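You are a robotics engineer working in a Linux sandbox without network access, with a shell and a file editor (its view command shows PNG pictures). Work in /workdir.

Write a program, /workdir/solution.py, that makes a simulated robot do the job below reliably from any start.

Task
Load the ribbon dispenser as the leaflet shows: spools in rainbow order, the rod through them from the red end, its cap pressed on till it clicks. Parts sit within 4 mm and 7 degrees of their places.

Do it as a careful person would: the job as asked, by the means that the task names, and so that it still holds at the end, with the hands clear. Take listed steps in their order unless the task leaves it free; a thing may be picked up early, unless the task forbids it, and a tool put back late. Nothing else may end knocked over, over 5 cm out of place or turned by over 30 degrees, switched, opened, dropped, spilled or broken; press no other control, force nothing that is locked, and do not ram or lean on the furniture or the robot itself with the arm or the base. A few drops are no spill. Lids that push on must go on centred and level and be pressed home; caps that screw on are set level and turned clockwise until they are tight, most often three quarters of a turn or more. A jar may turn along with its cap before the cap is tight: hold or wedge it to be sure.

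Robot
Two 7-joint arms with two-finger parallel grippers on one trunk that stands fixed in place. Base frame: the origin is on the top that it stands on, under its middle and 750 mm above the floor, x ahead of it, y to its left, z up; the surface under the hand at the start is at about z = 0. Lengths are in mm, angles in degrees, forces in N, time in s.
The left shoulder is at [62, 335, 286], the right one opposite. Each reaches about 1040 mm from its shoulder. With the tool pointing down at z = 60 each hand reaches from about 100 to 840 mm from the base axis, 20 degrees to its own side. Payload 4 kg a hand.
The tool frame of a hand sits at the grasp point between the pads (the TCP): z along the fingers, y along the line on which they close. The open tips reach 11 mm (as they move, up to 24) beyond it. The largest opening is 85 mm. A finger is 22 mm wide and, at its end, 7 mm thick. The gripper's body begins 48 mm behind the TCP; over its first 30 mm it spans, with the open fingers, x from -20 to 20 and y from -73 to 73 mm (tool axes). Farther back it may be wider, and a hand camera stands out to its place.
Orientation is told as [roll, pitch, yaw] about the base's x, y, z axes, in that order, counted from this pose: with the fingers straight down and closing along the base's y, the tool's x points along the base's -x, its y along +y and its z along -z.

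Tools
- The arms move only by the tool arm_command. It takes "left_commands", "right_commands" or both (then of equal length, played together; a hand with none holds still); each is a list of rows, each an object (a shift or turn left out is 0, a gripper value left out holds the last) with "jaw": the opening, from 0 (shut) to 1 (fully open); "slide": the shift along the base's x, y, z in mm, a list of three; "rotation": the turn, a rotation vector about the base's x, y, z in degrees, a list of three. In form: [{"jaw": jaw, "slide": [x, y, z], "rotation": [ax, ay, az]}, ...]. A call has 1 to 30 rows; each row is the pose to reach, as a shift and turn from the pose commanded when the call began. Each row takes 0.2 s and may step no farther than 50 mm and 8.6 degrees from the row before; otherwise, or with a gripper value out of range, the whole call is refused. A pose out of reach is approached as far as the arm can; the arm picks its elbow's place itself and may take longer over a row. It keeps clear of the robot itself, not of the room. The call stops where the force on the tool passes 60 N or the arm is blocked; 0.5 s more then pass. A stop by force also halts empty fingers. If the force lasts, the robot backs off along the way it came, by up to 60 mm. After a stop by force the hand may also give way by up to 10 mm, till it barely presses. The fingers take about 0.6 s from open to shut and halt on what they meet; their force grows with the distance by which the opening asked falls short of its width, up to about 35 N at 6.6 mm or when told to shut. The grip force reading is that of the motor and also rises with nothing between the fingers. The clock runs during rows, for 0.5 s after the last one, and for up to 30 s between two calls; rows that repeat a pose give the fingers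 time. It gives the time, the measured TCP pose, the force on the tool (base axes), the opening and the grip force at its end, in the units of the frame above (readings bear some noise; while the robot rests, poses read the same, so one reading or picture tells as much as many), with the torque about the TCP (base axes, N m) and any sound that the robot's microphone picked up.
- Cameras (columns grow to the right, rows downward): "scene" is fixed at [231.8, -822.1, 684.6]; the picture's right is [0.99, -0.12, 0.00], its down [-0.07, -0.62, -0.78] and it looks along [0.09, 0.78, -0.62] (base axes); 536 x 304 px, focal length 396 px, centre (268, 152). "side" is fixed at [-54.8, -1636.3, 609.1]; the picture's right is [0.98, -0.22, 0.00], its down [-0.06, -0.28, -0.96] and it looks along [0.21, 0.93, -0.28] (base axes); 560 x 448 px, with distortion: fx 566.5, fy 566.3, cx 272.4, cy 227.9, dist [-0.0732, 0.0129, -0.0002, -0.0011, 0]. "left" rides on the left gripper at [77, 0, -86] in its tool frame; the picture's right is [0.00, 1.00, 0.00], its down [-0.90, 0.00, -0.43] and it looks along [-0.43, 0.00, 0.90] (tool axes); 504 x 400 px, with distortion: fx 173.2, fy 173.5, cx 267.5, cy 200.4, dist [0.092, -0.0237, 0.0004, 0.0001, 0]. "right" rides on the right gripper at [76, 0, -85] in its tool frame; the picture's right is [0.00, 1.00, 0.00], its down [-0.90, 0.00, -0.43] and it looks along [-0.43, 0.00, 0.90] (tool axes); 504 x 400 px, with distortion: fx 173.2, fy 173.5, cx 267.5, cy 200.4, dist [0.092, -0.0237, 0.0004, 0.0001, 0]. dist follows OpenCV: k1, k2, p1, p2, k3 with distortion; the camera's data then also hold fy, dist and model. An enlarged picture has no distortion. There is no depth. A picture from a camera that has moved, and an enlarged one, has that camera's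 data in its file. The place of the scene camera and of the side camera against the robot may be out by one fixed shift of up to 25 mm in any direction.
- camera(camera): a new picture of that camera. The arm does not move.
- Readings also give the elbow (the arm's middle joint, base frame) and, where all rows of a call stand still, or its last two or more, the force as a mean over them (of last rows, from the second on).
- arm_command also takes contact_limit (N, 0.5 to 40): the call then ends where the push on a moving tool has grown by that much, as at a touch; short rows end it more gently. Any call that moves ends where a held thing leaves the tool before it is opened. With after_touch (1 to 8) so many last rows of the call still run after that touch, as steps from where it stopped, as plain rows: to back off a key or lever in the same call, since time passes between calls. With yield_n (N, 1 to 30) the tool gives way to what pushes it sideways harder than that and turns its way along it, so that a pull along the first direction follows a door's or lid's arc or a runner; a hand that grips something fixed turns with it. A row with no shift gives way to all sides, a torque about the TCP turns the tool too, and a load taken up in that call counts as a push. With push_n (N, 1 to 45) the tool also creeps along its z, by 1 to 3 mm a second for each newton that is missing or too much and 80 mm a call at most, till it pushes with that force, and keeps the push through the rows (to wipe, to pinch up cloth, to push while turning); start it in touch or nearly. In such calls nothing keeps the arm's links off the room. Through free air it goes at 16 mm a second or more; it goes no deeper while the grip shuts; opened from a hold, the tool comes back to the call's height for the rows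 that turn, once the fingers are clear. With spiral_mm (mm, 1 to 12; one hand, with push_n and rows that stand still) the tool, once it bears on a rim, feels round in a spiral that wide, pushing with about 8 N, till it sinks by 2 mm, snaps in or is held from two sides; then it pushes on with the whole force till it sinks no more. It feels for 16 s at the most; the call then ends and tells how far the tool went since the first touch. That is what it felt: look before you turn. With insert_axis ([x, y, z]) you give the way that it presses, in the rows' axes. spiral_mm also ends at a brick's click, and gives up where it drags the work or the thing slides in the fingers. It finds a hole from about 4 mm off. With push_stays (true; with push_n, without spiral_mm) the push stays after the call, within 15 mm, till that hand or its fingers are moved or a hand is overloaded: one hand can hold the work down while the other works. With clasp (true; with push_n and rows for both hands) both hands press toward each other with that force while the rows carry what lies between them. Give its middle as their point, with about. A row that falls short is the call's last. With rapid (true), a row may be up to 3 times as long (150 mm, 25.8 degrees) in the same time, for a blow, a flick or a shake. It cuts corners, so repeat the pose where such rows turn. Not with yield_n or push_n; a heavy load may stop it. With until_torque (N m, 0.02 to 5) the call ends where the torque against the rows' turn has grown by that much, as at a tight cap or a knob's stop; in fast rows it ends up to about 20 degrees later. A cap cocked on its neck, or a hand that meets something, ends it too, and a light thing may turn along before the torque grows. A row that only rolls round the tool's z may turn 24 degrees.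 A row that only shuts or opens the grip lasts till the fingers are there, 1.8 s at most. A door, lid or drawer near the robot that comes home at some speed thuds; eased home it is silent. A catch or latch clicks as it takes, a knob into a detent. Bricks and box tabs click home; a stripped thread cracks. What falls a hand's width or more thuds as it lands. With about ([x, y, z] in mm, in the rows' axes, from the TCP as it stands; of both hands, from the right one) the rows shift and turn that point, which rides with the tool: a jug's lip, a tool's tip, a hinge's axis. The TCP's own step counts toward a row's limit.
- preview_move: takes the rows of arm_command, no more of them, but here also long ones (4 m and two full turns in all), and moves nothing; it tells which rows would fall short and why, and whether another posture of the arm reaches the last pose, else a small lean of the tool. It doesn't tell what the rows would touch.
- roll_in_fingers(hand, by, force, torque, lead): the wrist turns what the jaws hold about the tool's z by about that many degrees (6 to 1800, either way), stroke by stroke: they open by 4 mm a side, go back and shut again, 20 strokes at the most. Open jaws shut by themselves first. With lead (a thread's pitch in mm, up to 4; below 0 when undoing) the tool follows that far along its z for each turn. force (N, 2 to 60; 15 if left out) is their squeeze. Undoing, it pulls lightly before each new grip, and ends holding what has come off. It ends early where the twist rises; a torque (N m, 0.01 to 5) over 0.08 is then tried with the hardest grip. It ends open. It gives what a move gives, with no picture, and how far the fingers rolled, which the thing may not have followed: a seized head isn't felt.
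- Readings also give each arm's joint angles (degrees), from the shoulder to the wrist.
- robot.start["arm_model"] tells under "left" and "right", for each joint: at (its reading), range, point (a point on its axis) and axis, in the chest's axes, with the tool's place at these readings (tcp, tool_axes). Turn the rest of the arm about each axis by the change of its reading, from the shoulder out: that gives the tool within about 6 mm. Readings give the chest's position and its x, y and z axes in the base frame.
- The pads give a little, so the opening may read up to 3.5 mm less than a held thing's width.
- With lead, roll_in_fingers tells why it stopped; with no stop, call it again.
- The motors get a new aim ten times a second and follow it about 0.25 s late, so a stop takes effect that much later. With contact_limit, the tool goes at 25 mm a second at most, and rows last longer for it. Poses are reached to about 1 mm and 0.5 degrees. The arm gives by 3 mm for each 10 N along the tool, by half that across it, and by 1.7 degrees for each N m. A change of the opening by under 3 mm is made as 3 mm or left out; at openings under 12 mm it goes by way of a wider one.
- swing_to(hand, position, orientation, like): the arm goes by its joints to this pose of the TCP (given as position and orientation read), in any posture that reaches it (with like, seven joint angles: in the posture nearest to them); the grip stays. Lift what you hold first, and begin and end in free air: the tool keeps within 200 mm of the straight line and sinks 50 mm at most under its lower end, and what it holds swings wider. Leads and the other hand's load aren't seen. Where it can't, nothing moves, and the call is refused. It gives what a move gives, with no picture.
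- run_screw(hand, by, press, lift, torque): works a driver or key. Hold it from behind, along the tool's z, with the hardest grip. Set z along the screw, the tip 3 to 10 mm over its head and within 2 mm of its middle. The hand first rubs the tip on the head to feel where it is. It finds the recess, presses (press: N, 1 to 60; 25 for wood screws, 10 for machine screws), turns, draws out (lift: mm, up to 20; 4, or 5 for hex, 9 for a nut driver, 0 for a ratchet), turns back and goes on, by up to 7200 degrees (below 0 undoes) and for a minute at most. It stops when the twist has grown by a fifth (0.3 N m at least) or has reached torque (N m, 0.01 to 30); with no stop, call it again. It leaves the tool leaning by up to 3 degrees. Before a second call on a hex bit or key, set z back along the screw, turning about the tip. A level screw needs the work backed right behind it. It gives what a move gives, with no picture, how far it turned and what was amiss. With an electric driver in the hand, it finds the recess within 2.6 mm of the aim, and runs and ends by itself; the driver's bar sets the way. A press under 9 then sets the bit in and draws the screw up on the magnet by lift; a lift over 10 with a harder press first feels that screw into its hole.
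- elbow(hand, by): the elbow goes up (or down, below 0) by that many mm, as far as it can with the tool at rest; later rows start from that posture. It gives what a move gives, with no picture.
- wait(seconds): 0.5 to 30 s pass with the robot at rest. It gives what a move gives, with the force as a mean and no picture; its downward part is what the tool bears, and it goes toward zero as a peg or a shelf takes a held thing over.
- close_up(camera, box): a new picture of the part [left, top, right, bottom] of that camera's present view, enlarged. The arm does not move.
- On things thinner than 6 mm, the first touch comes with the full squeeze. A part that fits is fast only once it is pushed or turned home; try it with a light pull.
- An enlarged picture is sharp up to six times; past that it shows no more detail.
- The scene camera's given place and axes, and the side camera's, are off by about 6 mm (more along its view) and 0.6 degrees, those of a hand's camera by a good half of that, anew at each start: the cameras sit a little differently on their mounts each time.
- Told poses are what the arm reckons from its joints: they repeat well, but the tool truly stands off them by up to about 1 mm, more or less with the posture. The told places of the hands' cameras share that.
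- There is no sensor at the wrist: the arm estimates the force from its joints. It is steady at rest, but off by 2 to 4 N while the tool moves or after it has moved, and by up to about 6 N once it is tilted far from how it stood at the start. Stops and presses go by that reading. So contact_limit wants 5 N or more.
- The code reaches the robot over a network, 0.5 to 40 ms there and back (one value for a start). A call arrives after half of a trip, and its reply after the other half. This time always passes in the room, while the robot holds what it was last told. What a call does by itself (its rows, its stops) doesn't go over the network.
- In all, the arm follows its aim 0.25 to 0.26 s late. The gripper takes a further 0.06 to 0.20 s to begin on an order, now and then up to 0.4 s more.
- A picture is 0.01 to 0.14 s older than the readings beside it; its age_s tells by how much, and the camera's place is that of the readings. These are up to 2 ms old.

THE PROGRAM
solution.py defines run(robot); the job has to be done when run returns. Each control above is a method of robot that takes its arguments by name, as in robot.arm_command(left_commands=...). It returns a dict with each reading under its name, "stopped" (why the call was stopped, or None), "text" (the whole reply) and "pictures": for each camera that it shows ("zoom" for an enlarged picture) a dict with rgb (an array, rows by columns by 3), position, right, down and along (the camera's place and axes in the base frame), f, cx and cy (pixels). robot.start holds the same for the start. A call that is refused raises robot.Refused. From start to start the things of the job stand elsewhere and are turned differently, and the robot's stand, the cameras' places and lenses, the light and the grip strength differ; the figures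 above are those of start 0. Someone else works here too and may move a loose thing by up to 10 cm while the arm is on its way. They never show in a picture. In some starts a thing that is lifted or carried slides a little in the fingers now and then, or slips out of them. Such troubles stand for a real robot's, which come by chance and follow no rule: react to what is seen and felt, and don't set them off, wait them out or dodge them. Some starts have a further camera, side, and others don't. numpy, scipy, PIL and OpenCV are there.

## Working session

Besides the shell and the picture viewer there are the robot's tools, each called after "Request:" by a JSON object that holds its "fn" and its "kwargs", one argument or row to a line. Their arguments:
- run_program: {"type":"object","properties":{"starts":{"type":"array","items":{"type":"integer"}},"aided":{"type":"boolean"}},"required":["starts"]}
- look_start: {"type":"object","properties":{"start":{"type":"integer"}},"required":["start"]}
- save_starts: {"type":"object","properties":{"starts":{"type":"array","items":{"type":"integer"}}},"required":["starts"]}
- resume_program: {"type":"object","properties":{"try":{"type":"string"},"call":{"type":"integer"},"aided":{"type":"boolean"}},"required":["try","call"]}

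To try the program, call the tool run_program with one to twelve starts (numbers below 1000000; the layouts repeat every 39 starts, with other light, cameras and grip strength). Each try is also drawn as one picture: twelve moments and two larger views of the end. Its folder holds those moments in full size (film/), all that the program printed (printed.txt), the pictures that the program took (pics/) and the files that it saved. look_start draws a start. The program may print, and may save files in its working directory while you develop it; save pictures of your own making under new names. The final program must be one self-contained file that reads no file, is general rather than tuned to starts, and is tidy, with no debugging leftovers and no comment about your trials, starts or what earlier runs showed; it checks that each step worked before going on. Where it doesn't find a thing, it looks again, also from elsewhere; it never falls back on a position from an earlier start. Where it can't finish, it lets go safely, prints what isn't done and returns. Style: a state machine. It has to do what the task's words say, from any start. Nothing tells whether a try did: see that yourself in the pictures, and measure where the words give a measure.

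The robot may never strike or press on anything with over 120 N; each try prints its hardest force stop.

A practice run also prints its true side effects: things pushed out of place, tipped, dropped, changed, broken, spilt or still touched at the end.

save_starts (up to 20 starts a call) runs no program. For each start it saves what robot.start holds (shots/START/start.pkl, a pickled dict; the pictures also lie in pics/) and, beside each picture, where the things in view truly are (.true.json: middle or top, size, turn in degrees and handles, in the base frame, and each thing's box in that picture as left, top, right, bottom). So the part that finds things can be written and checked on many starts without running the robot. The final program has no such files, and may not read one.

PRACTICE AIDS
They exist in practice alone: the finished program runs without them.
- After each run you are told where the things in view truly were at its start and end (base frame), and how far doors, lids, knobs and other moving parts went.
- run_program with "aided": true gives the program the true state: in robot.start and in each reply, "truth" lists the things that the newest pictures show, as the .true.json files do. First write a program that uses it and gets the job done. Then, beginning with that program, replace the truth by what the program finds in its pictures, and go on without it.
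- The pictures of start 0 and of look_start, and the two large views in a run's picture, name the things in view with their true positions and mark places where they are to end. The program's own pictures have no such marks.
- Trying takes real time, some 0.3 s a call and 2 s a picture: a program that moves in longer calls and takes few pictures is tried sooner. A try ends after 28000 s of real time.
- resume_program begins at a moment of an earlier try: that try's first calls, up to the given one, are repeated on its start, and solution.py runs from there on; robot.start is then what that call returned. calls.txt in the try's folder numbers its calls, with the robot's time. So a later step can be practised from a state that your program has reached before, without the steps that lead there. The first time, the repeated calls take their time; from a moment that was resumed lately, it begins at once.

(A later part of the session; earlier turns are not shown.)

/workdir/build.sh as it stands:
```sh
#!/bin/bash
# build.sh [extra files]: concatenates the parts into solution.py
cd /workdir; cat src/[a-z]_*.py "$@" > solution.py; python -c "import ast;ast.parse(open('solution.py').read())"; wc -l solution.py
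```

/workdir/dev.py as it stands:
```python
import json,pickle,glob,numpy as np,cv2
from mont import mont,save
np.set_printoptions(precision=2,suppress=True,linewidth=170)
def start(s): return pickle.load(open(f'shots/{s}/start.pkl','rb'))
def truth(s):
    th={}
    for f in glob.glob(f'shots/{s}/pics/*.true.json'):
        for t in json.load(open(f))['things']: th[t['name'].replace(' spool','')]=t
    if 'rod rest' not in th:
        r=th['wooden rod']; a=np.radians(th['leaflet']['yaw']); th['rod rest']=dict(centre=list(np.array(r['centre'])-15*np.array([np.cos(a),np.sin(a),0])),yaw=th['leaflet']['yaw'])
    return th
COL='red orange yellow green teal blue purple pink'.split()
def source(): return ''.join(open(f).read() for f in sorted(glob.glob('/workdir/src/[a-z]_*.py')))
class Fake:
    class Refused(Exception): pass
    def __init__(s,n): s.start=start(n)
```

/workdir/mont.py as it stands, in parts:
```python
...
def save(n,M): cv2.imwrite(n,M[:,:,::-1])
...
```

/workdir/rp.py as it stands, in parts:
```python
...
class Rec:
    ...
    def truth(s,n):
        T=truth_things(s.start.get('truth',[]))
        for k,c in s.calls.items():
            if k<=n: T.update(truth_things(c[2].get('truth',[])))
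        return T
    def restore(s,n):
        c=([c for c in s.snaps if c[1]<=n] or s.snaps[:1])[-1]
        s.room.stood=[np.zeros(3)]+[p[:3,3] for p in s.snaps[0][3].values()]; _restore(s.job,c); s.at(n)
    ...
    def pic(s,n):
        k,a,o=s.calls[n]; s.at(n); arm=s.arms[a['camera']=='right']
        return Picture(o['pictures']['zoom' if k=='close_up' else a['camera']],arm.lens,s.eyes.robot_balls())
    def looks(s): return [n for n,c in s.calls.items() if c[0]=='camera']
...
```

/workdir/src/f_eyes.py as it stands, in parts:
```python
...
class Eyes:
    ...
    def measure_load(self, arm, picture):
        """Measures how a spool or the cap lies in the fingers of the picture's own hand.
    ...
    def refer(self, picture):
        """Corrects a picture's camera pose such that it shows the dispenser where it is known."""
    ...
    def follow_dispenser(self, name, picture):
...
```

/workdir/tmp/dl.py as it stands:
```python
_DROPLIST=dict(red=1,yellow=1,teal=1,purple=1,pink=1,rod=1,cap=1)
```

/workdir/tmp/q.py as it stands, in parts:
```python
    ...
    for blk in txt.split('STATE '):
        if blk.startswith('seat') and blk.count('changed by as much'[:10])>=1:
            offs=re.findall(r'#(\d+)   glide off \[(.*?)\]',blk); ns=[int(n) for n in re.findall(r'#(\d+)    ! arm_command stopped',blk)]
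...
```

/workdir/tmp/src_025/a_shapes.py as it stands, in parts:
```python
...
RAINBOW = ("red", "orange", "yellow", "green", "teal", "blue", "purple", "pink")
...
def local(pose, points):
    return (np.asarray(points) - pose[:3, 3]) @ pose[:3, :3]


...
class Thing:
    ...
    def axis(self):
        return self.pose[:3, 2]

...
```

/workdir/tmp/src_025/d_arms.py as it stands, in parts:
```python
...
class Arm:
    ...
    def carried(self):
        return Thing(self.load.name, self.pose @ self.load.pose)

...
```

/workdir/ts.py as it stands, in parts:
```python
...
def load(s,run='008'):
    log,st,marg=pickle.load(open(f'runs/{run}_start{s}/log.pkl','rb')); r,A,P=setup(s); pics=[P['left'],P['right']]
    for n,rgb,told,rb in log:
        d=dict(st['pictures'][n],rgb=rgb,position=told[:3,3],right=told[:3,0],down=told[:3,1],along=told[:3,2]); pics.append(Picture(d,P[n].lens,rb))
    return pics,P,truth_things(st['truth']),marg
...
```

Request:
{"fn": "run_program", "kwargs": {
  "starts": [204,207,285,117,123,105,112,119,320,321],
  "aided": true
}}

```text
start 204: the program ran to its end; ended at 511 s after 283 calls; force stops 0; side effects: none; picture: runs/028_start204/film.png
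truly, at the start (base frame, mm): ribbon dispenser middle [169.0, -33.0, 29.0], turned -131.0 degrees; red spool middle [280.0, -191.0, 11.0], turned 178.0 degrees; orange spool middle [259.0, 202.0, 11.0], turned 110.0 degrees; yellow spool middle [226.0, -275.0, 11.0], turned 152.0 degrees; green spool middle [443.0, 263.0, 11.0], turned 172.0 degrees; teal spool middle [324.0, 305.0, 11.0], turned -6.0 degrees; blue spool middle [532.0, -276.0, 11.0], turned 87.0 degrees; purple spool middle [308.0, 89.0, 11.0], turned 180.0 degrees; pink spool middle [445.0, -309.0, 11.0], turned -22.0 degrees; wooden rod middle [431.0, -70.0, 28.0], turned -164.0 degrees; end cap middle [392.0, -270.0, 13.0], turned -128.0 degrees; rod rest middle [426.0, -56.0, 15.0], turned -74.0 degrees; leaflet middle [621.0, -17.0, 133.0], turned -74.0 degrees
truly, at the end (base frame, mm): ribbon dispenser middle [164.0, -29.0, 29.0], turned -128.0 degrees; red spool middle [222.0, 47.0, 39.0], turned 142.0 degrees; orange spool middle [206.0, 25.0, 39.0], turned -38.0 degrees; yellow spool middle [189.0, 4.0, 39.0], turned 142.0 degrees; green spool middle [172.0, -18.0, 40.0], turned -38.0 degrees; teal spool middle [155.0, -40.0, 40.0], turned -38.0 degrees; blue spool middle [138.0, -62.0, 39.0], turned -38.0 degrees; purple spool middle [121.0, -84.0, 39.0], turned 142.0 degrees; pink spool middle [104.0, -106.0, 39.0], turned -38.0 degrees; wooden rod middle [167.0, -24.0, 39.0], turned -38.0 degrees; end cap middle [81.0, -135.0, 39.0], turned -38.0 degrees; rod rest middle [426.0, -56.0, 15.0], turned -74.0 degrees; flameless candle middle [501.0, -709.0, 32.0], turned -79.0 degrees; candle cup middle [403.0, -729.0, 9.0], turned -79.0 degrees; corner post middle [456.0, -820.0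, 80.0], turned 11.0 degrees; corner post middle [397.0, -831.0, 80.0], turned -79.0 degrees
seat (blue): stopped (right hand): the held thing left the tool; the commanded pose is now the measured one
Done: the spools are in rainbow order, the rod is through them and its cap is on.
t=511 calls=280 wall=687
peak MB 286 (-1, -1) (-1, -1) (-1, -1)

start 207: the program ran to its end; ended at 461 s after 287 calls; force stops 0; side effects: none; picture: runs/028_start207/film.png
truly, at the start (base frame, mm): ribbon dispenser middle [134.0, -177.0, 29.0], turned 160.0 degrees; red spool middle [311.0, -251.0, 11.0], turned -19.0 degrees; orange spool middle [326.0, 138.0, 11.0], turned 59.0 degrees; yellow spool middle [459.0, -368.0, 11.0], turned -98.0 degrees; green spool middle [122.0, 55.0, 11.0], turned -46.0 degrees; teal spool middle [281.0, -25.0, 11.0], turned -47.0 degrees; blue spool middle [175.0, -377.0, 11.0], turned 129.0 degrees; purple spool middle [309.0, 278.0, 11.0], turned 57.0 degrees; pink spool middle [548.0, -418.0, 11.0], turned -67.0 degrees; wooden rod middle [444.0, -119.0, 28.0], turned -169.0 degrees; end cap middle [343.0, -311.0, 13.0], turned 45.0 degrees; rod rest middle [440.0, -104.0, 15.0], turned -79.0 degrees; leaflet middle [638.0, -81.0, 133.0], turned -79.0 degrees; flameless candle middle [501.0, -780.0, 32.0], turned -79.0 degrees; candle cup middle [403.0, -799.0, 9.0], turned -79.0 degrees; corner post middle [456.0, -891.0, 80.0], turned 11.0 degrees
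truly, at the end (base frame, mm): ribbon dispenser middle [140.0, -107.0, 29.0], turned -140.0 degrees; red spool middle [213.0, -45.0, 39.0], turned -50.0 degrees; orange spool middle [193.0, -63.0, 39.0], turned 130.0 degrees; yellow spool middle [171.0, -80.0, 39.0], turned 130.0 degrees; green spool middle [150.0, -98.0, 39.0], turned -50.0 degrees; teal spool middle [129.0, -116.0, 39.0], turned -50.0 degrees; blue spool middle [107.0, -134.0, 39.0], turned -50.0 degrees; purple spool middle [87.0, -151.0, 39.0], turned -50.0 degrees; pink spool middle [65.0, -169.0, 39.0], turned -50.0 degrees; wooden rod middle [143.0, -103.0, 39.0], turned 130.0 degrees; end cap middle [36.0, -193.0, 39.0], turned 130.0 degrees; rod rest middle [440.0, -104.0, 15.0], turned -79.0 degrees; flameless candle middle [501.0, -780.0, 32.0], turned -79.0 degrees
thread (rod): the rod's tip was caught
Done: the spools are in rainbow order, the rod is through them and its cap is on.
t=461 calls=284 wall=614
peak MB 338 (-1, -1) (-1, -1) (-1, -1)

start 285: the program ran to its end; ended at 496 s after 280 calls; force stops 0; side effects: none; picture: runs/028_start285/film.png
truly, at the start (base frame, mm): ribbon dispenser middle [134.0, -177.0, 29.0], turned 160.0 degrees; red spool middle [311.0, -251.0, 11.0], turned -19.0 degrees; orange spool middle [326.0, 138.0, 11.0], turned 59.0 degrees; yellow spool middle [459.0, -368.0, 11.0], turned -98.0 degrees; green spool middle [122.0, 55.0, 11.0], turned -46.0 degrees; teal spool middle [281.0, -25.0, 11.0], turned -47.0 degrees; blue spool middle [175.0, -377.0, 11.0], turned 129.0 degrees; purple spool middle [309.0, 278.0, 11.0], turned 57.0 degrees; pink spool middle [548.0, -418.0, 11.0], turned -67.0 degrees; wooden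 rod middle [444.0, -119.0, 28.0], turned -169.0 degrees; end cap middle [343.0, -311.0, 13.0], turned 45.0 degrees; rod rest middle [440.0, -104.0, 15.0], turned -79.0 degrees; leaflet middle [638.0, -81.0, 133.0], turned -79.0 degrees
truly, at the end (base frame, mm): ribbon dispenser middle [150.0, -100.0, 29.0], turned -140.0 degrees; red spool middle [224.0, -37.0, 39.0], turned -50.0 degrees; orange spool middle [202.0, -56.0, 39.0], turned 130.0 degrees; yellow spool middle [182.0, -73.0, 39.0], turned 130.0 degrees; green spool middle [160.0, -91.0, 40.0], turned -50.0 degrees; teal spool middle [139.0, -109.0, 39.0], turned -50.0 degrees; blue spool middle [118.0, -127.0, 39.0], turned -50.0 degrees; purple spool middle [97.0, -145.0, 39.0], turned -50.0 degrees; pink spool middle [77.0, -162.0, 39.0], turned -50.0 degrees; wooden rod middle [154.0, -96.0, 39.0], turned 130.0 degrees; end cap middle [47.0, -186.0, 39.0], turned 130.0 degrees; rod rest middle [440.0, -104.0, 15.0], turned -79.0 degrees; flameless candle middle [501.0, -780.0, 32.0], turned -79.0 degrees
seat (yellow): stopped (left hand): the held thing left the tool; the commanded pose is now the measured one
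Done: the spools are in rainbow order, the rod is through them and its cap is on.
t=496 calls=277 wall=670
peak MB 335 (-1, -1) (-1, -1) (-1, -1)

start 117: the program ran to its end; ended at 476 s after 269 calls; force stops 0; side effects: none; picture: runs/028_start117/film.png
truly, at the start (base frame, mm): ribbon dispenser middle [332.0, -74.0, 29.0], turned -78.0 degrees; red spool middle [180.0, -294.0, 11.0], turned 172.0 degrees; orange spool middle [266.0, 184.0, 11.0], turned -171.0 degrees; yellow spool middle [156.0, -207.0, 11.0], turned 126.0 degrees; green spool middle [128.0, 25.0, 11.0], turned 19.0 degrees; teal spool middle [414.0, 193.0, 11.0], turned 48.0 degrees; blue spool middle [358.0, -367.0, 11.0], turned 161.0 degrees; purple spool middle [287.0, 341.0, 11.0], turned -46.0 degrees; pink spool middle [439.0, -328.0, 11.0], turned 64.0 degrees; wooden rod middle [445.0, -50.0, 28.0], turned -168.0 degrees; end cap middle [446.0, -232.0, 13.0], turned 15.0 degrees; rod rest middle [442.0, -35.0, 15.0], turned -78.0 degrees; leaflet middle [639.0, -9.0, 133.0], turned -78.0 degrees; flameless candle middle [500.0, -710.0, 32.0], turned -79.0 degrees; candle cup middle [402.0, -729.0, 9.0], turned -79.0 degrees; corner post middle [456.0, -820.0, 80.0], turned 11.0 degrees
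truly, at the end (base frame, mm): ribbon dispenser middle [339.0, -72.0, 29.0], turned -82.0 degrees; red spool middle [326.0, 23.0, 39.0], turned -172.0 degrees; orange spool middle [330.0, -4.0, 39.0], turned -172.0 degrees; yellow spool middle [334.0, -31.0, 39.0], turned -172.0 degrees; green spool middle [337.0, -58.0, 39.0], turned -172.0 degrees; teal spool middle [341.0, -85.0, 39.0], turned 8.0 degrees; blue spool middle [345.0, -113.0, 39.0], turned -172.0 degrees; purple spool middle [349.0, -140.0, 39.0], turned -172.0 degrees; pink spool middle [353.0, -167.0, 39.0], turned 8.0 degrees; wooden rod middle [338.0, -67.0, 39.0], turned -172.0 degrees; end cap middle [357.0, -205.0, 39.0], turned 8.0 degrees; rod rest middle [442.0, -35.0, 15.0], turned -78.0 degrees; leaflet middle [639.0, -9.0, 133.0], turned -78.0 degrees
Done: the spools are in rainbow order, the rod is through them and its cap is on.
t=476 calls=266 wall=635
peak MB 286 (-1, -1) (-1, -1) (-1, -1)

start 123: the program ran to its end; ended at 467 s after 260 calls; force stops 0; side effects: none; picture: runs/028_start123/film.png
truly, at the start (base frame, mm): ribbon dispenser middle [260.0, -70.0, 29.0], turned -79.0 degrees; red spool middle [215.0, -308.0, 11.0], turned -14.0 degrees; orange spool middle [140.0, 66.0, 11.0], turned -151.0 degrees; yellow spool middle [120.0, -212.0, 11.0], turned 106.0 degrees; green spool middle [192.0, 189.0, 11.0], turned -13.0 degrees; teal spool middle [337.0, 223.0, 11.0], turned -136.0 degrees; blue spool middle [158.0, -364.0, 11.0], turned 119.0 degrees; purple spool middle [69.0, 148.0, 11.0], turned 124.0 degrees; pink spool middle [394.0, -328.0, 11.0], turned 80.0 degrees; wooden rod middle [373.0, -48.0, 28.0], turned -169.0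 degrees; end cap middle [274.0, -440.0, 13.0], turned 121.0 degrees; rod rest middle [370.0, -34.0, 15.0], turned -79.0 degrees; leaflet middle [568.0, -10.0, 133.0], turned -79.0 degrees; flameless candle middle [430.0, -710.0, 32.0], turned -79.0 degrees; candle cup middle [332.0, -729.0, 9.0], turned -79.0 degrees; corner post middle [385.0, -820.0, 80.0], turned 11.0 degrees
truly, at the end (base frame, mm): ribbon dispenser middle [259.0, -69.0, 29.0], turned -79.0 degrees; red spool middle [240.0, 25.0, 40.0], turned 11.0 degrees; orange spool middle [246.0, -2.0, 39.0], turned 11.0 degrees; yellow spool middle [251.0, -29.0, 40.0], turned -169.0 degrees; green spool middle [257.0, -55.0, 39.0], turned -169.0 degrees; teal spool middle [262.0, -82.0, 39.0], turned -169.0 degrees; blue spool middle [268.0, -110.0, 39.0], turned -169.0 degrees; purple spool middle [273.0, -136.0, 39.0], turned -169.0 degrees; pink spool middle [279.0, -164.0, 39.0], turned -169.0 degrees; wooden rod middle [258.0, -64.0, 39.0], turned -169.0 degrees; end cap middle [285.0, -201.0, 39.0], turned -169.0 degrees; rod rest middle [370.0, -34.0, 15.0], turned -79.0 degrees; leaflet middle [568.0, -10.0, 133.0], turned -79.0 degrees; flameless candle middle [430.0, -710.0, 32.0], turned -79.0 degrees; candle cup middle [332.0, -729.0, 9.0], turned -79.0 degrees; corner post middle [385.0, -820.0, 80.0], turned 11.0 degrees
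Done: the spools are in rainbow order, the rod is through them and its cap is on.
t=467 calls=260 wall=606
peak MB 279 (-1, -1) (-1, -1) (-1, -1)

start 105: the program ran to its end; ended at 518 s after 288 calls; force stops 0; side effects: none; picture: runs/028_start105/film.png
truly, at the start (base frame, mm): ribbon dispenser middle [539.0, 115.0, 29.0], turned -166.0 degrees; red spool middle [621.0, 275.0, 11.0], turned 45.0 degrees; orange spool middle [735.0, 102.0, 11.0], turned -123.0 degrees; yellow spool middle [210.0, 266.0, 11.0], turned -131.0 degrees; green spool middle [798.0, 15.0, 11.0], turned 46.0 degrees; teal spool middle [855.0, 178.0, 11.0], turned -61.0 degrees; blue spool middle [292.0, 188.0, 11.0], turned -30.0 degrees; purple spool middle [745.0, 253.0, 11.0], turned 170.0 degrees; pink spool middle [351.0, 10.0, 11.0], turned 177.0 degrees; wooden rod middle [566.0, 3.0, 28.0], turned 104.0 degrees; end cap middle [222.0, 45.0, 13.0], turned -155.0 degrees; leaflet middle [613.0, -190.0, 133.0], turned -166.0 degrees; rod rest middle [580.0, 7.0, 15.0], turned -166.0 degrees
truly, at the end (base frame, mm): ribbon dispenser middle [452.0, 152.0, 29.0], turned -121.0 degrees; red spool middle [502.0, 234.0, 39.0], turned -31.0 degrees; orange spool middle [488.0, 210.0, 39.0], turned 149.0 degrees; yellow spool middle [474.0, 188.0, 40.0], turned -31.0 degrees; green spool middle [459.0, 164.0, 39.0], turned -31.0 degrees; teal spool middle [445.0, 140.0, 40.0], turned 149.0 degrees; blue spool middle [430.0, 117.0, 39.0], turned -31.0 degrees; purple spool middle [416.0, 93.0, 39.0], turned 149.0 degrees; pink spool middle [402.0, 70.0, 40.0], turned 149.0 degrees; wooden rod middle [455.0, 156.0, 39.0], turned 149.0 degrees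; end cap middle [382.0, 37.0, 39.0], turned -31.0 degrees; rod rest middle [580.0, 7.0, 15.0], turned -167.0 degrees; leaflet middle [613.0, -190.0, 133.0], turned -166.0 degrees
seat (teal): stopped (right hand): the held thing left the tool; the commanded pose is now the measured one
Done: the spools are in rainbow order, the rod is through them and its cap is on.
t=518 calls=285 wall=694
peak MB 303 (-1, -1) (-1, -1) (-1, -1)

start 112: the program ran to its end; ended at 536 s after 309 calls; force stops 0; side effects: none; picture: runs/028_start112/film.png
truly, at the start (base frame, mm): ribbon dispenser middle [187.0, -188.0, 29.0], turned -135.0 degrees; red spool middle [408.0, -327.0, 11.0], turned -5.0 degrees; orange spool middle [199.0, -22.0, 11.0], turned 79.0 degrees; yellow spool middle [507.0, -405.0, 11.0], turned 127.0 degrees; green spool middle [340.0, 175.0, 11.0], turned 64.0 degrees; teal spool middle [313.0, 311.0, 11.0], turned -38.0 degrees; blue spool middle [225.0, -285.0, 11.0], turned -107.0 degrees; purple spool middle [218.0, 182.0, 11.0], turned 56.0 degrees; pink spool middle [315.0, -223.0, 11.0], turned 139.0 degrees; wooden rod middle [432.0, -93.0, 28.0], turned -171.0 degrees; end cap middle [209.0, -391.0, 13.0], turned -28.0 degrees; leaflet middle [627.0, -60.0, 133.0], turned -81.0 degrees; flameless candle middle [501.0, -709.0, 32.0], turned -79.0 degrees; corner post middle [456.0, -820.0, 80.0], turned 11.0 degrees; corner post middle [397.0, -831.0, 80.0], turned -79.0 degrees; candle cup middle [403.0, -729.0, 9.0], turned -79.0 degrees
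truly, at the end (base frame, mm): ribbon dispenser middle [273.0, -125.0, 29.0], turned -89.0 degrees; red spool middle [271.0, -29.0, 39.0], turned 1.0 degrees; orange spool middle [272.0, -56.0, 39.0], turned 1.0 degrees; yellow spool middle [272.0, -84.0, 39.0], turned 1.0 degrees; green spool middle [273.0, -111.0, 39.0], turned 1.0 degrees; teal spool middle [273.0, -139.0, 39.0], turned 1.0 degrees; blue spool middle [273.0, -166.0, 39.0], turned -179.0 degrees; purple spool middle [274.0, -194.0, 39.0], turned 1.0 degrees; pink spool middle [274.0, -221.0, 39.0], turned 1.0 degrees; wooden rod middle [272.0, -119.0, 39.0], turned -179.0 degrees; end cap middle [274.0, -259.0, 39.0], turned 1.0 degrees; rod rest middle [429.0, -78.0, 15.0], turned -80.0 degrees; leaflet middle [627.0, -60.0, 133.0], turned -81.0 degrees; flameless candle middle [501.0, -709.0, 32.0], turned -79.0 degrees; candle cup middle [403.0, -729.0, 9.0], turned -79.0 degrees; corner post middle [456.0, -820.0, 80.0], turned 11.0 degrees
seat (pink): stopped (right hand): the held thing left the tool; the commanded pose is now the measured one
Done: the spools are in rainbow order, the rod is through them and its cap is on.
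t=536 calls=306 wall=675
peak MB 332 (-1, -1) (-1, -1) (-1, -1)

start 119: the program ran to its end; ended at 482 s after 269 calls; force stops 0; side effects: none; picture: runs/028_start119/film.png
truly, at the start (base frame, mm): ribbon dispenser middle [258.0, -143.0, 29.0], turned -77.0 degrees; red spool middle [470.0, -475.0, 11.0], turned 168.0 degrees; orange spool middle [437.0, 246.0, 11.0], turned -119.0 degrees; yellow spool middle [229.0, -521.0, 11.0], turned 111.0 degrees; green spool middle [373.0, 142.0, 11.0], turned -42.0 degrees; teal spool middle [176.0, 156.0, 11.0], turned -81.0 degrees; blue spool middle [193.0, -314.0, 11.0], turned -36.0 degrees; purple spool middle [96.0, 216.0, 11.0], turned 5.0 degrees; pink spool middle [434.0, -376.0, 11.0], turned -32.0 degrees; wooden rod middle [370.0, -117.0, 28.0], turned -167.0 degrees; end cap middle [287.0, -350.0, 13.0], turned 88.0 degrees; leaflet middle [563.0, -73.0, 133.0], turned -77.0 degrees; rod rest middle [366.0, -103.0, 15.0], turned -77.0 degrees
truly, at the end (base frame, mm): ribbon dispenser middle [256.0, -141.0, 29.0], turned -76.0 degrees; red spool middle [233.0, -48.0, 39.0], turned -166.0 degrees; orange spool middle [240.0, -75.0, 39.0], turned 14.0 degrees; yellow spool middle [247.0, -101.0, 39.0], turned -166.0 degrees; green spool middle [253.0, -129.0, 39.0], turned 14.0 degrees; teal spool middle [260.0, -155.0, 39.0], turned 14.0 degrees; blue spool middle [267.0, -182.0, 39.0], turned 14.0 degrees; purple spool middle [273.0, -209.0, 39.0], turned -166.0 degrees; pink spool middle [280.0, -236.0, 39.0], turned -166.0 degrees; wooden rod middle [255.0, -136.0, 39.0], turned -166.0 degrees; end cap middle [288.0, -272.0, 39.0], turned -166.0 degrees; rod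 rest middle [367.0, -103.0, 15.0], turned -77.0 degrees; leaflet middle [563.0, -73.0, 133.0], turned -77.0 degrees
Done: the spools are in rainbow order, the rod is through them and its cap is on.
t=482 calls=269 wall=608
peak MB 294 (-1, -1) (-1, -1) (-1, -1)

start 320: the program ran to its end; ended at 455 s after 265 calls; force stops 0; side effects: none; picture: runs/028_start320/film.png
truly, at the start (base frame, mm): ribbon dispenser middle [326.0, -54.0, 29.0], turned -77.0 degrees; red spool middle [230.0, -165.0, 11.0], turned -113.0 degrees; orange spool middle [452.0, 310.0, 11.0], turned -33.0 degrees; yellow spool middle [438.0, -311.0, 11.0], turned 54.0 degrees; green spool middle [117.0, -8.0, 11.0], turned 26.0 degrees; teal spool middle [364.0, 172.0, 11.0], turned 31.0 degrees; blue spool middle [309.0, -246.0, 11.0], turned 145.0 degrees; purple spool middle [70.0, 177.0, 11.0], turned -3.0 degrees; pink spool middle [188.0, -425.0, 11.0], turned 155.0 degrees; wooden rod middle [438.0, -28.0, 28.0], turned -167.0 degrees; end cap middle [301.0, -330.0, 13.0], turned -170.0 degrees; leaflet middle [631.0, 17.0, 133.0], turned -77.0 degrees; rod rest middle [434.0, -13.0, 15.0], turned -77.0 degrees; flameless candle middle [501.0, -709.0, 32.0], turned -79.0 degrees; candle cup middle [403.0, -729.0, 9.0], turned -79.0 degrees; corner post middle [456.0, -820.0, 80.0], turned 11.0 degrees
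truly, at the end (base frame, mm): ribbon dispenser middle [325.0, -54.0, 29.0], turned -76.0 degrees; red spool middle [302.0, 39.0, 39.0], turned 14.0 degrees; orange spool middle [309.0, 13.0, 39.0], turned -166.0 degrees; yellow spool middle [315.0, -13.0, 39.0], turned 14.0 degrees; green spool middle [322.0, -41.0, 39.0], turned -166.0 degrees; teal spool middle [328.0, -67.0, 39.0], turned 14.0 degrees; blue spool middle [335.0, -94.0, 40.0], turned -166.0 degrees; purple spool middle [341.0, -121.0, 39.0], turned -166.0 degrees; pink spool middle [348.0, -149.0, 39.0], turned 14.0 degrees; wooden rod middle [323.0, -49.0, 39.0], turned -167.0 degrees; end cap middle [356.0, -184.0, 39.0], turned -167.0 degrees; rod rest middle [434.0, -13.0, 15.0], turned -77.0 degrees; leaflet middle [631.0, 17.0, 133.0], turned -77.0 degrees; flameless candle middle [501.0, -709.0, 32.0], turned -79.0 degrees; candle cup middle [403.0, -729.0, 9.0], turned -79.0 degrees
Done: the spools are in rainbow order, the rod is through them and its cap is on.
t=455 calls=263 wall=583
peak MB 313 (-1, -1) (-1, -1) (-1, -1)

start 321: the program ran to its end; ended at 500 s after 286 calls; force stops 0; side effects: none; picture: runs/028_start321/film.png
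truly, at the start (base frame, mm): ribbon dispenser middle [169.0, -33.0, 29.0], turned -131.0 degrees; red spool middle [280.0, -191.0, 11.0], turned 178.0 degrees; orange spool middle [259.0, 202.0, 11.0], turned 110.0 degrees; yellow spool middle [226.0, -275.0, 11.0], turned 152.0 degrees; green spool middle [443.0, 263.0, 11.0], turned 172.0 degrees; teal spool middle [324.0, 305.0, 11.0], turned -6.0 degrees; blue spool middle [532.0, -276.0, 11.0], turned 87.0 degrees; purple spool middle [308.0, 89.0, 11.0], turned 180.0 degrees; pink spool middle [445.0, -309.0, 11.0], turned -22.0 degrees; wooden rod middle [431.0, -70.0, 28.0], turned -164.0 degrees; end cap middle [392.0, -270.0, 13.0], turned -128.0 degrees; leaflet middle [621.0, -17.0, 133.0], turned -74.0 degrees; rod rest middle [426.0, -56.0, 15.0], turned -74.0 degrees
truly, at the end (base frame, mm): ribbon dispenser middle [169.0, -32.0, 29.0], turned -131.0 degrees; red spool middle [232.0, 41.0, 39.0], turned 139.0 degrees; orange spool middle [214.0, 20.0, 39.0], turned -41.0 degrees; yellow spool middle [196.0, 0.0, 39.0], turned 139.0 degrees; green spool middle [179.0, -21.0, 39.0], turned -41.0 degrees; teal spool middle [160.0, -43.0, 39.0], turned -41.0 degrees; blue spool middle [142.0, -64.0, 39.0], turned -41.0 degrees; purple spool middle [124.0, -84.0, 39.0], turned 139.0 degrees; pink spool middle [106.0, -106.0, 39.0], turned -41.0 degrees; wooden rod middle [173.0, -27.0, 39.0], turned -41.0 degrees; end cap middle [82.0, -133.0, 39.0], turned -41.0 degrees; rod rest middle [426.0, -56.0, 15.0], turned -74.0 degrees; flameless candle middle [501.0, -709.0, 32.0], turned -79.0 degrees; candle cup middle [403.0, -729.0, 9.0], turned -79.0 degrees; corner post middle [456.0, -820.0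, 80.0], turned 11.0 degrees; corner post middle [397.0, -831.0, 80.0], turned -79.0 degrees
Done: the spools are in rainbow order, the rod is through them and its cap is on.
t=500 calls=283 wall=655
peak MB 300 (-1, -1) (-1, -1) (-1, -1)
```

```bash
cd /workdir; cat > tmp/sx.py <<'E'
from rp import *
rows=[]
for run in sys.argv[2:]:
    R=Rec(run)
    for c in R.snaps:
        if c[7]['state']!='seat': continue
        nxt=min([d[1] for d in R.snaps if d[1]>c[1]]+[1e9])
        z=next((k for k,v in R.calls.items() if k>c[1] and v[0]=='close_up'),None)
        if z is None or z>nxt: continue
        n=z-1
        R.restore(c[1]); p=R.pic(n); q=R.pic(z); arm=R.job.holder; load=arm.load
        t=[t for t in R.calls[n][2]['truth'] if t['name']==c[2]+' spool']
        if not t: continue
        t=t[0]; TD=R.truth(n)['dispenser'].pose; R.eyes.follow_dispenser('dispenser',p)
        D=R.room.things['dispenser'].pose; away=np.sign(D[:3,0]@(arm.carried.position-p.eye))
        tt=t['tilt'] if t['tilt']<=90 else 180-t['tilt']
        def e():
            d=local(TD,np.array(t['centre'],float))-local(D,arm.carried.position)
            return [away*d[0],d[1],d[2],90-abs(np.degrees(np.arcsin(arm.carried.axis[2])))-tt]
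        out=[]
        for pic in(p,q):
            arm.load=load
            try: R.eyes.refer(pic); R.eyes.measure_load(arm,pic); out+=e()
            except Setback as s: out+=[np.nan]*4; print(run,n,s)
        stop=[k for k in range(n,min(nxt,n+4)+1) if k in R.calls and 'changed by' in (R.calls[k][2]['stopped'] or '')]
        rows.append((int(run[9:]),RAINBOW.index(c[2]),away,len(stop),*out))
np.save(sys.argv[1],np.array(rows))
E
export OMP_NUM_THREADS=1 OPENBLAS_NUM_THREADS=1; (./py tmp/sx.py tmp/sx0.npy $(ls runs | grep -E "^028_start1") > tmp/a.txt 2>&1 & ./py tmp/sx.py tmp/sx1.npy $(ls runs | grep -E "^028_start[23]") > tmp/b.txt 2>&1; wait); cat tmp/a.txt tmp/b.txt; python - <<'E'
import numpy as np,glob
np.set_printoptions(precision=2,suppress=True,linewidth=160)
r=np.vstack([np.load(f) for f in glob.glob('/workdir/tmp/sx?.npy')]); print(r.shape)
for nm,q in(('filled',r[(r[:,2]>0)&(r[:,1]>3)]),('other',r[~((r[:,2]>0)&(r[:,1]>3))])):
    print(nm,len(q),'mean',np.nanmean(q[:,4:],0),'\n   sd',np.nanstd(q[:,4:],0),'\n  max',np.nanmax(np.abs(q[:,4:]),0))
print(r[r[:,3]>0])
E
grep -h "refer" runs/028*/log.txt | sed -E "s/.*'dispenser', ([0-9.]+), ([0-9]+).*/\1 \2/" | sort -n | head -5 | tr '\n' ';'; grep -c "RIDES" runs/028*/log.txt | grep -v :0; echo; awk '/STATE relocate/{f=1} /STATE fetch cap/{f=0} f' runs/028_start207/log.txt | grep -v "home?" | cut -c1-140
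```

```text
(80, 12)
filled 21 mean [-1.05 -0.16  0.88 -0.36 -0.23 -0.23  0.59 -0.59] 
   sd [0.65 0.7  0.35 0.44 0.48 0.69 0.27 0.46] 
  max [2.77 1.51 1.54 1.07 1.06 1.47 1.04 1.2 ]
other 59 mean [ 0.36 -0.09  0.79 -0.95  0.28 -0.15  0.55 -0.84] 
   sd [0.63 0.49 0.46 0.57 0.57 0.51 0.48 0.42] 
  max [2.17 1.26 2.18 2.55 1.51 1.47 1.84 1.87]
[[321.     6.    -1.     1.     0.49   0.1    0.67  -1.4    0.69  -0.28   0.38  -1.25]]
0.71 377;0.73 113;0.74 274;0.74 396;0.75 194;
 285.3 #169 STATE relocate rod
 296.4 #171   reach left 30.6 [ 133.4 -176.7   89. ] [ -0.   0. -10.] dq 1
 297.9 #173   look dis:2.2 | lost [] votes 6.3 leaf
 303.0 #176   grip 79.9
 304.1 #177   glide off [-0.2  0.9 -1.3] [ 0.   0.1 -0.1]
 309.9 #181   glide off [0.9 0.4 1. ] [-0.  -0.1  0. ]
 313.1 #185   look dis:2.0 | lost [] votes 6.3 leaf
 313.1 #185 STATE inspect rod
 321.4 #187   reach right -6.7 [ 238.2 -149.8  107.7] [-6.8  3.9 -6.2] dq 1
 321.4 #188   look dis:2.8 | lost [] votes 6.7 leaf
 321.4 #188   refer ('dispenser', 0.82, 322) [-0.3  0.2 -0.6]
 321.4 #188 STATE fetch rod
 332.1 #190   reach left 4.9 [417.6  11.  106.9] [ -0.   0. -10.] dq 0
 333.4 #192   look dis:2.6 rod:1.7 | lost [] votes 6.7 leaf
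 338.1 #195   grip 23.8
 339.4 #196 STATE aim rod
 343.2 #197   reach left 3.3 [463.5 164.4  98.4] [ -0.   0. -10.] dq 1
 345.9 #198   reach right -7.7 [ 349.  -133.9  194.5] [-5.7  5.1 -6.4] dq 2
 345.9 #199   look dis:2.5 | lost [] votes 7.1 leaf
 345.9 #200   refer ('dispenser', 0.82, 242) [-0.2  0.7 -0.7]
 348.6 #201   reach right -0.7 [ 292.4 -196.8  151.6] [-3.   8.5 -4.2] dq 0
 348.6 #202   look dis:3.4 | lost [] votes 7.5 leaf
 348.6 #203   refer ('dispenser', 0.82, 187) [-0.6  1.  -0.8]
 348.6 #203   hold [('rod', 0.87, 155), ('rod', 0.85, 155)] [-0.5 -1.  -1.4] 0.6
 350.9 #206   refer ('dispenser', 0.82, 188) [-0.7  1.1 -0.9]
 350.9 #206   hold [('rod', 0.89, 105), ('rod', 0.89, 105)] [ 1.5 -0.5 -0.6] 0.5
 350.9 #206 STATE thread rod
 353.1 #208   look dis:3.9 | lost [] votes 7.9 leaf
 355.0 #209 SETBACK the rod's tip was caught
 355.0 #209 STATE recover rod
 356.3 #210 STATE aim rod
 357.3 #211   reach left 3.2 [455.  161.1  96.8] [ -0.1  -0.  -10. ] dq 1
 361.0 #212   reach right -5.9 [ 337.7 -139.1  193.7] [-5.2  5.7 -6.4] dq 1
 361.0 #213   look cap:1.9 dis:3.1 | lost [] votes 8.3 leaf
 361.0 #214   refer ('dispenser', 0.85, 219) [-0.9  0.7 -0.7]
 369.6 #217   reach right -3.1 [160.4 -67.2 254.6] [ 3.9  2.2 -8.9] dq 0
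 369.6 #218   look cap:1.0 dis:1.2 | lost [] votes 8.3 leaf
 369.6 #219   refer ('dispenser', 0.9, 138) [ 1.   0.7 -1.6]
 369.6 #219   hold [('rod', 0.9, 205), ('rod', 0.91, 205)] [-1.3 -0.7  0.1] 2.8
 371.9 #222   refer ('dispenser', 0.91, 137) [ 0.7  0.6 -1.3]
 371.9 #222   hold [('rod', 0.86, 162), ('rod', 0.84, 162)] [-1.8 -0.2 -0.3] 0.6
 371.9 #222 STATE thread rod
 374.1 #224   look cap:1.2 dis:1.2 | lost [] votes 8.3 leaf
 376.3 #226   look cap:1.1 dis:1.3 | lost [] votes 8.3 leaf
 378.7 #228   look cap:1.2 dis:1.3 | lost [] votes 8.3 leaf
 381.1 #230   look cap:1.1 dis:1.3 | lost [] votes 8.3 leaf
 383.4 #232   look cap:1.1 dis:1.2 | lost [] votes 8.3 leaf
 385.6 #234   look cap:1.3 dis:1.1 | lost [] votes 8.3 leaf
 387.6 #236   look cap:1.1 dis:1.0 | lost [] votes 8.3 leaf
 389.6 #238   look cap:1.0 dis:1.0 | lost [] votes 8.3 leaf
 391.4 #240   look cap:1.1 dis:1.2 | lost [] votes 8.3 leaf
 392.9 #242   look cap:1.0 dis:1.2 | lost [] votes 8.3 leaf
```

```bash
cd /workdir; rm -rf tmp/src_028; cp -r src tmp/src_028; cat x_drop.py; echo "_DROPLIST=dict(red=1,teal=1,pink=1,rod=1,cap=1)" > tmp/dl.py; ./build.sh devtools.py x_log.py tmp/dl.py x_drop.py
```

```text
# ---- dev only: lets chosen parts fall, as a slip would
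import random as _rd
_DROPS=dict(globals().get('_DROPLIST',{}))
def _maybe_drop(arm,chance):
    if arm.load and _DROPS.get(arm.load.name,0)>0 and _rd.random()<chance:
        _DROPS[arm.load.name]-=1; _log('  ! TEST DROP',arm.load.name,arm.carried.position)
        arm.command([{'jaw':(arm.gap+8)/85}]*3+[{'jaw':0}]*3); raise Setback('test drop')
_sw=Arm.swing
def _swing(s,q):
    if s.load and _DROPS.get(s.load.name,0)>0 and _rd.random()<.7:
        try: _sw(s,s.posture+(q-s.posture)*_rd.uniform(.1,1))
        except s.robot.Refused: pass
        _maybe_drop(s,1)
    return _sw(s,q)
Arm.swing=_swing
2697 solution.py
```

Request:
{"fn": "run_program", "kwargs": {
  "starts": [330,331,332,333,334,335],
  "aided": true
}}

```text
start 330: the program ran to its end; ended at 981 s after 511 calls; force stops 0; side effects: none; picture: runs/029_start330/film.png
truly, at the start (base frame, mm): ribbon dispenser middle [495.0, 152.0, 29.0], turned -160.0 degrees; red spool middle [353.0, -78.0, 11.0], turned 39.0 degrees; orange spool middle [694.0, 229.0, 11.0], turned 4.0 degrees; yellow spool middle [103.0, 108.0, 11.0], turned -85.0 degrees; green spool middle [903.0, 223.0, 11.0], turned 163.0 degrees; teal spool middle [769.0, 186.0, 11.0], turned -61.0 degrees; blue spool middle [427.0, 289.0, 11.0], turned -29.0 degrees; purple spool middle [871.0, 136.0, 11.0], turned 35.0 degrees; pink spool middle [257.0, 216.0, 11.0], turned 66.0 degrees; wooden rod middle [535.0, 43.0, 28.0], turned 110.0 degrees; end cap middle [281.0, 61.0, 13.0], turned 162.0 degrees; leaflet middle [603.0, -142.0, 133.0], turned -160.0 degrees; rod rest middle [549.0, 49.0, 15.0], turned -160.0 degrees
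truly, at the end (base frame, mm): ribbon dispenser middle [451.0, 152.0, 29.0], turned -127.0 degrees; red spool middle [509.0, 229.0, 39.0], turned 143.0 degrees; orange spool middle [493.0, 207.0, 39.0], turned -37.0 degrees; yellow spool middle [476.0, 185.0, 39.0], turned -37.0 degrees; green spool middle [460.0, 163.0, 39.0], turned 143.0 degrees; teal spool middle [442.0, 141.0, 39.0], turned -37.0 degrees; blue spool middle [426.0, 119.0, 39.0], turned -37.0 degrees; purple spool middle [409.0, 97.0, 39.0], turned -37.0 degrees; pink spool middle [392.0, 75.0, 39.0], turned 143.0 degrees; wooden rod middle [454.0, 156.0, 39.0], turned 143.0 degrees; end cap middle [370.0, 45.0, 39.0], turned 143.0 degrees; rod rest middle [549.0, 50.0, 15.0], turned -160.0 degrees; leaflet middle [603.0, -142.0, 133.0], turned -160.0 degrees
seat (red): test drop
seat (teal): test drop
seat (pink): test drop
aim (rod): test drop
aim (rod): the left hand fell short
brace (cap): test drop
fetch (cap): no arm has a free way there
fetch (cap): no arm has a free way there
fetch (cap): no arm has a free way there
fetch (cap): no arm has a free way there
Done: the spools are in rainbow order, the rod is through them and its cap is on.
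t=981 calls=499 wall=1006
peak MB 391 (-1, -1) (-1, -1) (-1, -1)

start 331: the program ran to its end; ended at 806 s after 418 calls; force stops 0; side effects: none; picture: runs/029_start331/film.png
truly, at the start (base frame, mm): ribbon dispenser middle [51.0, -159.0, 29.0], turned -136.0 degrees; red spool middle [199.0, -175.0, 11.0], turned -170.0 degrees; orange spool middle [388.0, 189.0, 11.0], turned 40.0 degrees; yellow spool middle [441.0, -356.0, 11.0], turned 140.0 degrees; green spool middle [138.0, 146.0, 11.0], turned -150.0 degrees; teal spool middle [211.0, -37.0, 11.0], turned 47.0 degrees; blue spool middle [256.0, -461.0, 11.0], turned 61.0 degrees; purple spool middle [319.0, 70.0, 11.0], turned -88.0 degrees; pink spool middle [430.0, -499.0, 11.0], turned -58.0 degrees; wooden rod middle [374.0, -131.0, 28.0], turned -168.0 degrees; end cap middle [6.0, -381.0, 13.0], turned 105.0 degrees; leaflet middle [568.0, -90.0, 133.0], turned -78.0 degrees; rod rest middle [370.0, -116.0, 15.0], turned -78.0 degrees; flameless candle middle [430.0, -780.0, 32.0], turned -79.0 degrees
truly, at the end (base frame, mm): ribbon dispenser middle [53.0, -158.0, 29.0], turned -137.0 degrees; red spool middle [123.0, -93.0, 39.0], turned 133.0 degrees; orange spool middle [103.0, -111.0, 39.0], turned 133.0 degrees; yellow spool middle [82.0, -130.0, 39.0], turned 133.0 degrees; green spool middle [62.0, -149.0, 40.0], turned -47.0 degrees; teal spool middle [42.0, -167.0, 39.0], turned -47.0 degrees; blue spool middle [22.0, -186.0, 40.0], turned -47.0 degrees; purple spool middle [3.0, -204.0, 39.0], turned 133.0 degrees; pink spool middle [-18.0, -223.0, 40.0], turned -47.0 degrees; wooden rod middle [57.0, -154.0, 39.0], turned -47.0 degrees; end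 cap middle [-46.0, -249.0, 39.0], turned -47.0 degrees
search (red): no arm has a free way there
seat (teal): test drop
seat (pink): test drop
aim (rod): test drop
brace (cap): test drop
Done: the spools are in rainbow order, the rod is through them and its cap is on.
t=806 calls=412 wall=830
peak MB 371 (-1, -1) (-1, -1) (-1, -1)

start 332: the program ran to its end; ended at 693 s after 391 calls; force stops 0; side effects: none; picture: runs/029_start332/film.png
truly, at the start (base frame, mm): ribbon dispenser middle [501.0, 105.0, 29.0], turned -167.0 degrees; red spool middle [181.0, -107.0, 11.0], turned -163.0 degrees; orange spool middle [897.0, 27.0, 11.0], turned 23.0 degrees; yellow spool middle [88.0, 92.0, 11.0], turned 126.0 degrees; green spool middle [662.0, 200.0, 11.0], turned 129.0 degrees; teal spool middle [609.0, 364.0, 11.0], turned -145.0 degrees; blue spool middle [119.0, 254.0, 11.0], turned -115.0 degrees; purple spool middle [796.0, 189.0, 11.0], turned 8.0 degrees; pink spool middle [383.0, 221.0, 11.0], turned -133.0 degrees; wooden rod middle [528.0, -8.0, 28.0], turned 104.0 degrees; end cap middle [216.0, 233.0, 13.0], turned -26.0 degrees; leaflet middle [574.0, -201.0, 133.0], turned -167.0 degrees; rod rest middle [542.0, -4.0, 15.0], turned -167.0 degrees
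truly, at the end (base frame, mm): ribbon dispenser middle [428.0, 149.0, 29.0], turned -123.0 degrees; red spool middle [480.0, 229.0, 39.0], turned -33.0 degrees; orange spool middle [465.0, 206.0, 40.0], turned -33.0 degrees; yellow spool middle [450.0, 183.0, 39.0], turned 147.0 degrees; green spool middle [435.0, 160.0, 39.0], turned 147.0 degrees; teal spool middle [420.0, 138.0, 39.0], turned -33.0 degrees; blue spool middle [405.0, 115.0, 40.0], turned -33.0 degrees; purple spool middle [390.0, 91.0, 39.0], turned -33.0 degrees; pink spool middle [375.0, 68.0, 39.0], turned 147.0 degrees; wooden rod middle [430.0, 154.0, 39.0], turned 147.0 degrees; end cap middle [354.0, 37.0, 39.0], turned -33.0 degrees; rod rest middle [542.0, -4.0, 15.0], turned -166.0 degrees; leaflet middle [574.0, -201.0, 133.0], turned -167.0 degrees
seat (red): test drop
fetch (orange): the fingers closed to 0 mm
seat (teal): test drop
seat (pink): test drop
aim (rod): test drop
brace (cap): test drop
Done: the spools are in rainbow order, the rod is through them and its cap is on.
t=693 calls=387 wall=741
peak MB 416 (-1, -1) (-1, -1) (-1, -1)

start 333: the program ran to its end; ended at 724 s after 338 calls; force stops 0; side effects: none; picture: runs/029_start333/film.png
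truly, at the start (base frame, mm): ribbon dispenser middle [462.0, 163.0, 29.0], turned 48.0 degrees; red spool middle [268.0, 88.0, 11.0], turned -49.0 degrees; orange spool middle [754.0, 82.0, 11.0], turned -100.0 degrees; yellow spool middle [385.0, 254.0, 11.0], turned -62.0 degrees; green spool middle [718.0, 204.0, 11.0], turned -151.0 degrees; teal spool middle [842.0, 287.0, 11.0], turned 90.0 degrees; blue spool middle [119.0, 189.0, 11.0], turned 6.0 degrees; purple spool middle [861.0, 43.0, 11.0], turned 165.0 degrees; pink spool middle [109.0, 10.0, 11.0], turned 137.0 degrees; wooden rod middle [552.0, -6.0, 28.0], turned 99.0 degrees; end cap middle [230.0, -68.0, 13.0], turned 92.0 degrees; leaflet middle [584.0, -201.0, 133.0], turned -171.0 degrees; rod rest middle [567.0, -3.0, 15.0], turned -171.0 degrees
truly, at the end (base frame, mm): ribbon dispenser middle [461.0, 162.0, 29.0], turned 48.0 degrees; red spool middle [396.0, 91.0, 39.0], turned -42.0 degrees; orange spool middle [414.0, 111.0, 39.0], turned -42.0 degrees; yellow spool middle [433.0, 132.0, 39.0], turned 138.0 degrees; green spool middle [451.0, 152.0, 39.0], turned 138.0 degrees; teal spool middle [470.0, 173.0, 39.0], turned 138.0 degrees; blue spool middle [489.0, 193.0, 40.0], turned -42.0 degrees; purple spool middle [507.0, 213.0, 40.0], turned 138.0 degrees; pink spool middle [526.0, 234.0, 39.0], turned 138.0 degrees; wooden rod middle [455.0, 45.0, 47.0], turned -174.0 degrees; end cap middle [230.0, -68.0, 13.0], turned 92.0 degrees; flameless candle middle [-144.0, -76.0, 32.0], turned -169.0 degrees; candle cup middle [-163.0, 22.0, 9.0], turned -169.0 degrees; corner post middle [-254.0, -31.0, 80.0], turned -79.0 degrees; corner post middle [-266.0, 27.0, 80.0],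 turned -169.0 degrees; leaflet middle [584.0, -201.0, 133.0], turned -171.0 degrees
seat (red): test drop
seat (teal): test drop
aim (rod): test drop
Not done: rod, cap
t=724 calls=332 wall=753
peak MB 375 (-1, -1) (-1, -1) (-1, -1)

start 334: the program ran to its end; ended at 792 s after 441 calls; force stops 0; side effects: none; picture: runs/029_start334/film.png
truly, at the start (base frame, mm): ribbon dispenser middle [288.0, -154.0, 29.0], turned -76.0 degrees; red spool middle [335.0, -508.0, 11.0], turned -164.0 degrees; orange spool middle [341.0, 106.0, 11.0], turned 103.0 degrees; yellow spool middle [456.0, -333.0, 11.0], turned 149.0 degrees; green spool middle [283.0, 164.0, 11.0], turned -153.0 degrees; teal spool middle [474.0, 202.0, 11.0], turned -41.0 degrees; blue spool middle [177.0, -295.0, 11.0], turned 30.0 degrees; purple spool middle [194.0, 135.0, 11.0], turned 172.0 degrees; pink spool middle [478.0, -549.0, 11.0], turned 64.0 degrees; wooden rod middle [400.0, -126.0, 28.0], turned -166.0 degrees; end cap middle [383.0, -428.0, 13.0], turned -140.0 degrees; leaflet middle [592.0, -77.0, 133.0], turned -76.0 degrees; rod rest middle [396.0, -111.0, 15.0], turned -76.0 degrees; flameless candle middle [501.0, -780.0, 32.0], turned -79.0 degrees; candle cup middle [403.0, -799.0, 9.0], turned -79.0 degrees; corner post middle [456.0, -891.0, 80.0], turned 11.0 degrees
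truly, at the end (base frame, mm): ribbon dispenser middle [286.0, -164.0, 29.0], turned -75.0 degrees; red spool middle [262.0, -72.0, 39.0], turned -165.0 degrees; orange spool middle [269.0, -98.0, 39.0], turned 15.0 degrees; yellow spool middle [276.0, -125.0, 39.0], turned -165.0 degrees; green spool middle [283.0, -152.0, 39.0], turned -165.0 degrees; teal spool middle [290.0, -178.0, 39.0], turned -165.0 degrees; blue spool middle [297.0, -205.0, 40.0], turned 15.0 degrees; purple spool middle [304.0, -232.0, 40.0], turned 15.0 degrees; pink spool middle [311.0, -259.0, 39.0], turned -165.0 degrees; wooden rod middle [285.0, -159.0, 39.0], turned -165.0 degrees; end cap middle [320.0, -294.0, 39.0], turned -165.0 degrees; rod rest middle [397.0, -111.0, 15.0], turned -77.0 degrees; leaflet middle [592.0, -77.0, 133.0], turned -76.0 degrees; flameless candle middle [501.0, -780.0, 32.0], turned -79.0 degrees
seat (red): test drop
seat (teal): test drop
seat (purple): stopped (right hand): the held thing left the tool; the commanded pose is now the measured one
seat (pink): test drop
aim (rod): test drop
brace (cap): test drop
brace (cap): the fingers closed to 0 mm
set_down (rod): stopped (right hand): the held thing left the tool; the commanded pose is now the measured one
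Done: the spools are in rainbow order, the rod is through them and its cap is on.
t=792 calls=433 wall=821
peak MB 385 (-1, -1) (-1, -1) (-1, -1)

start 335: the program ran to its end; ended at 699 s after 367 calls; force stops 0; side effects: none; picture: runs/029_start335/film.png
truly, at the start (base frame, mm): ribbon dispenser middle [284.0, 3.0, 29.0], turned -90.0 degrees; red spool middle [486.0, -294.0, 11.0], turned -83.0 degrees; orange spool middle [465.0, 269.0, 11.0], turned 63.0 degrees; yellow spool middle [195.0, -350.0, 11.0], turned -97.0 degrees; green spool middle [290.0, 378.0, 11.0], turned 154.0 degrees; teal spool middle [322.0, 264.0, 11.0], turned 124.0 degrees; blue spool middle [358.0, -294.0, 11.0], turned -31.0 degrees; purple spool middle [157.0, 153.0, 11.0], turned 113.0 degrees; pink spool middle [308.0, -215.0, 11.0], turned -80.0 degrees; wooden rod middle [399.0, 3.0, 28.0], turned 180.0 degrees; end cap middle [238.0, -244.0, 13.0], turned -57.0 degrees; leaflet middle [597.0, 2.0, 133.0], turned -90.0 degrees; rod rest middle [399.0, 18.0, 15.0], turned -90.0 degrees; flameless candle middle [501.0, -639.0, 32.0], turned -79.0 degrees
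truly, at the end (base frame, mm): ribbon dispenser middle [286.0, 3.0, 29.0], turned -91.0 degrees; red spool middle [288.0, 99.0, 39.0], turned -1.0 degrees; orange spool middle [288.0, 72.0, 39.0], turned -1.0 degrees; yellow spool middle [287.0, 44.0, 39.0], turned -1.0 degrees; green spool middle [287.0, 17.0, 39.0], turned -1.0 degrees; teal spool middle [286.0, -11.0, 39.0], turned 179.0 degrees; blue spool middle [286.0, -38.0, 39.0], turned -1.0 degrees; purple spool middle [285.0, -66.0, 39.0], turned -1.0 degrees; pink spool middle [284.0, -94.0, 39.0], turned 179.0 degrees; wooden rod middle [287.0, 9.0, 39.0], turned 179.0 degrees; end cap middle [283.0, -131.0, 39.0], turned -1.0 degrees; rod rest middle [400.0, 18.0, 15.0], turned -90.0 degrees; candle cup middle [402.0, -658.0, 9.0], turned -79.0 degrees; flameless candle middle [501.0, -639.0, 32.0], turned -79.0 degrees; leaflet middle [597.0, 2.0, 133.0], turned -90.0 degrees; corner post middle [397.0, -761.0, 80.0], turned -79.0 degrees
seat (red): test drop
seat (teal): test drop
seat (pink): test drop
aim (rod): test drop
brace (cap): test drop
Done: the spools are in rainbow order, the rod is through them and its cap is on.
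t=699 calls=360 wall=772
peak MB 368 (-1, -1) (-1, -1) (-1, -1)
```

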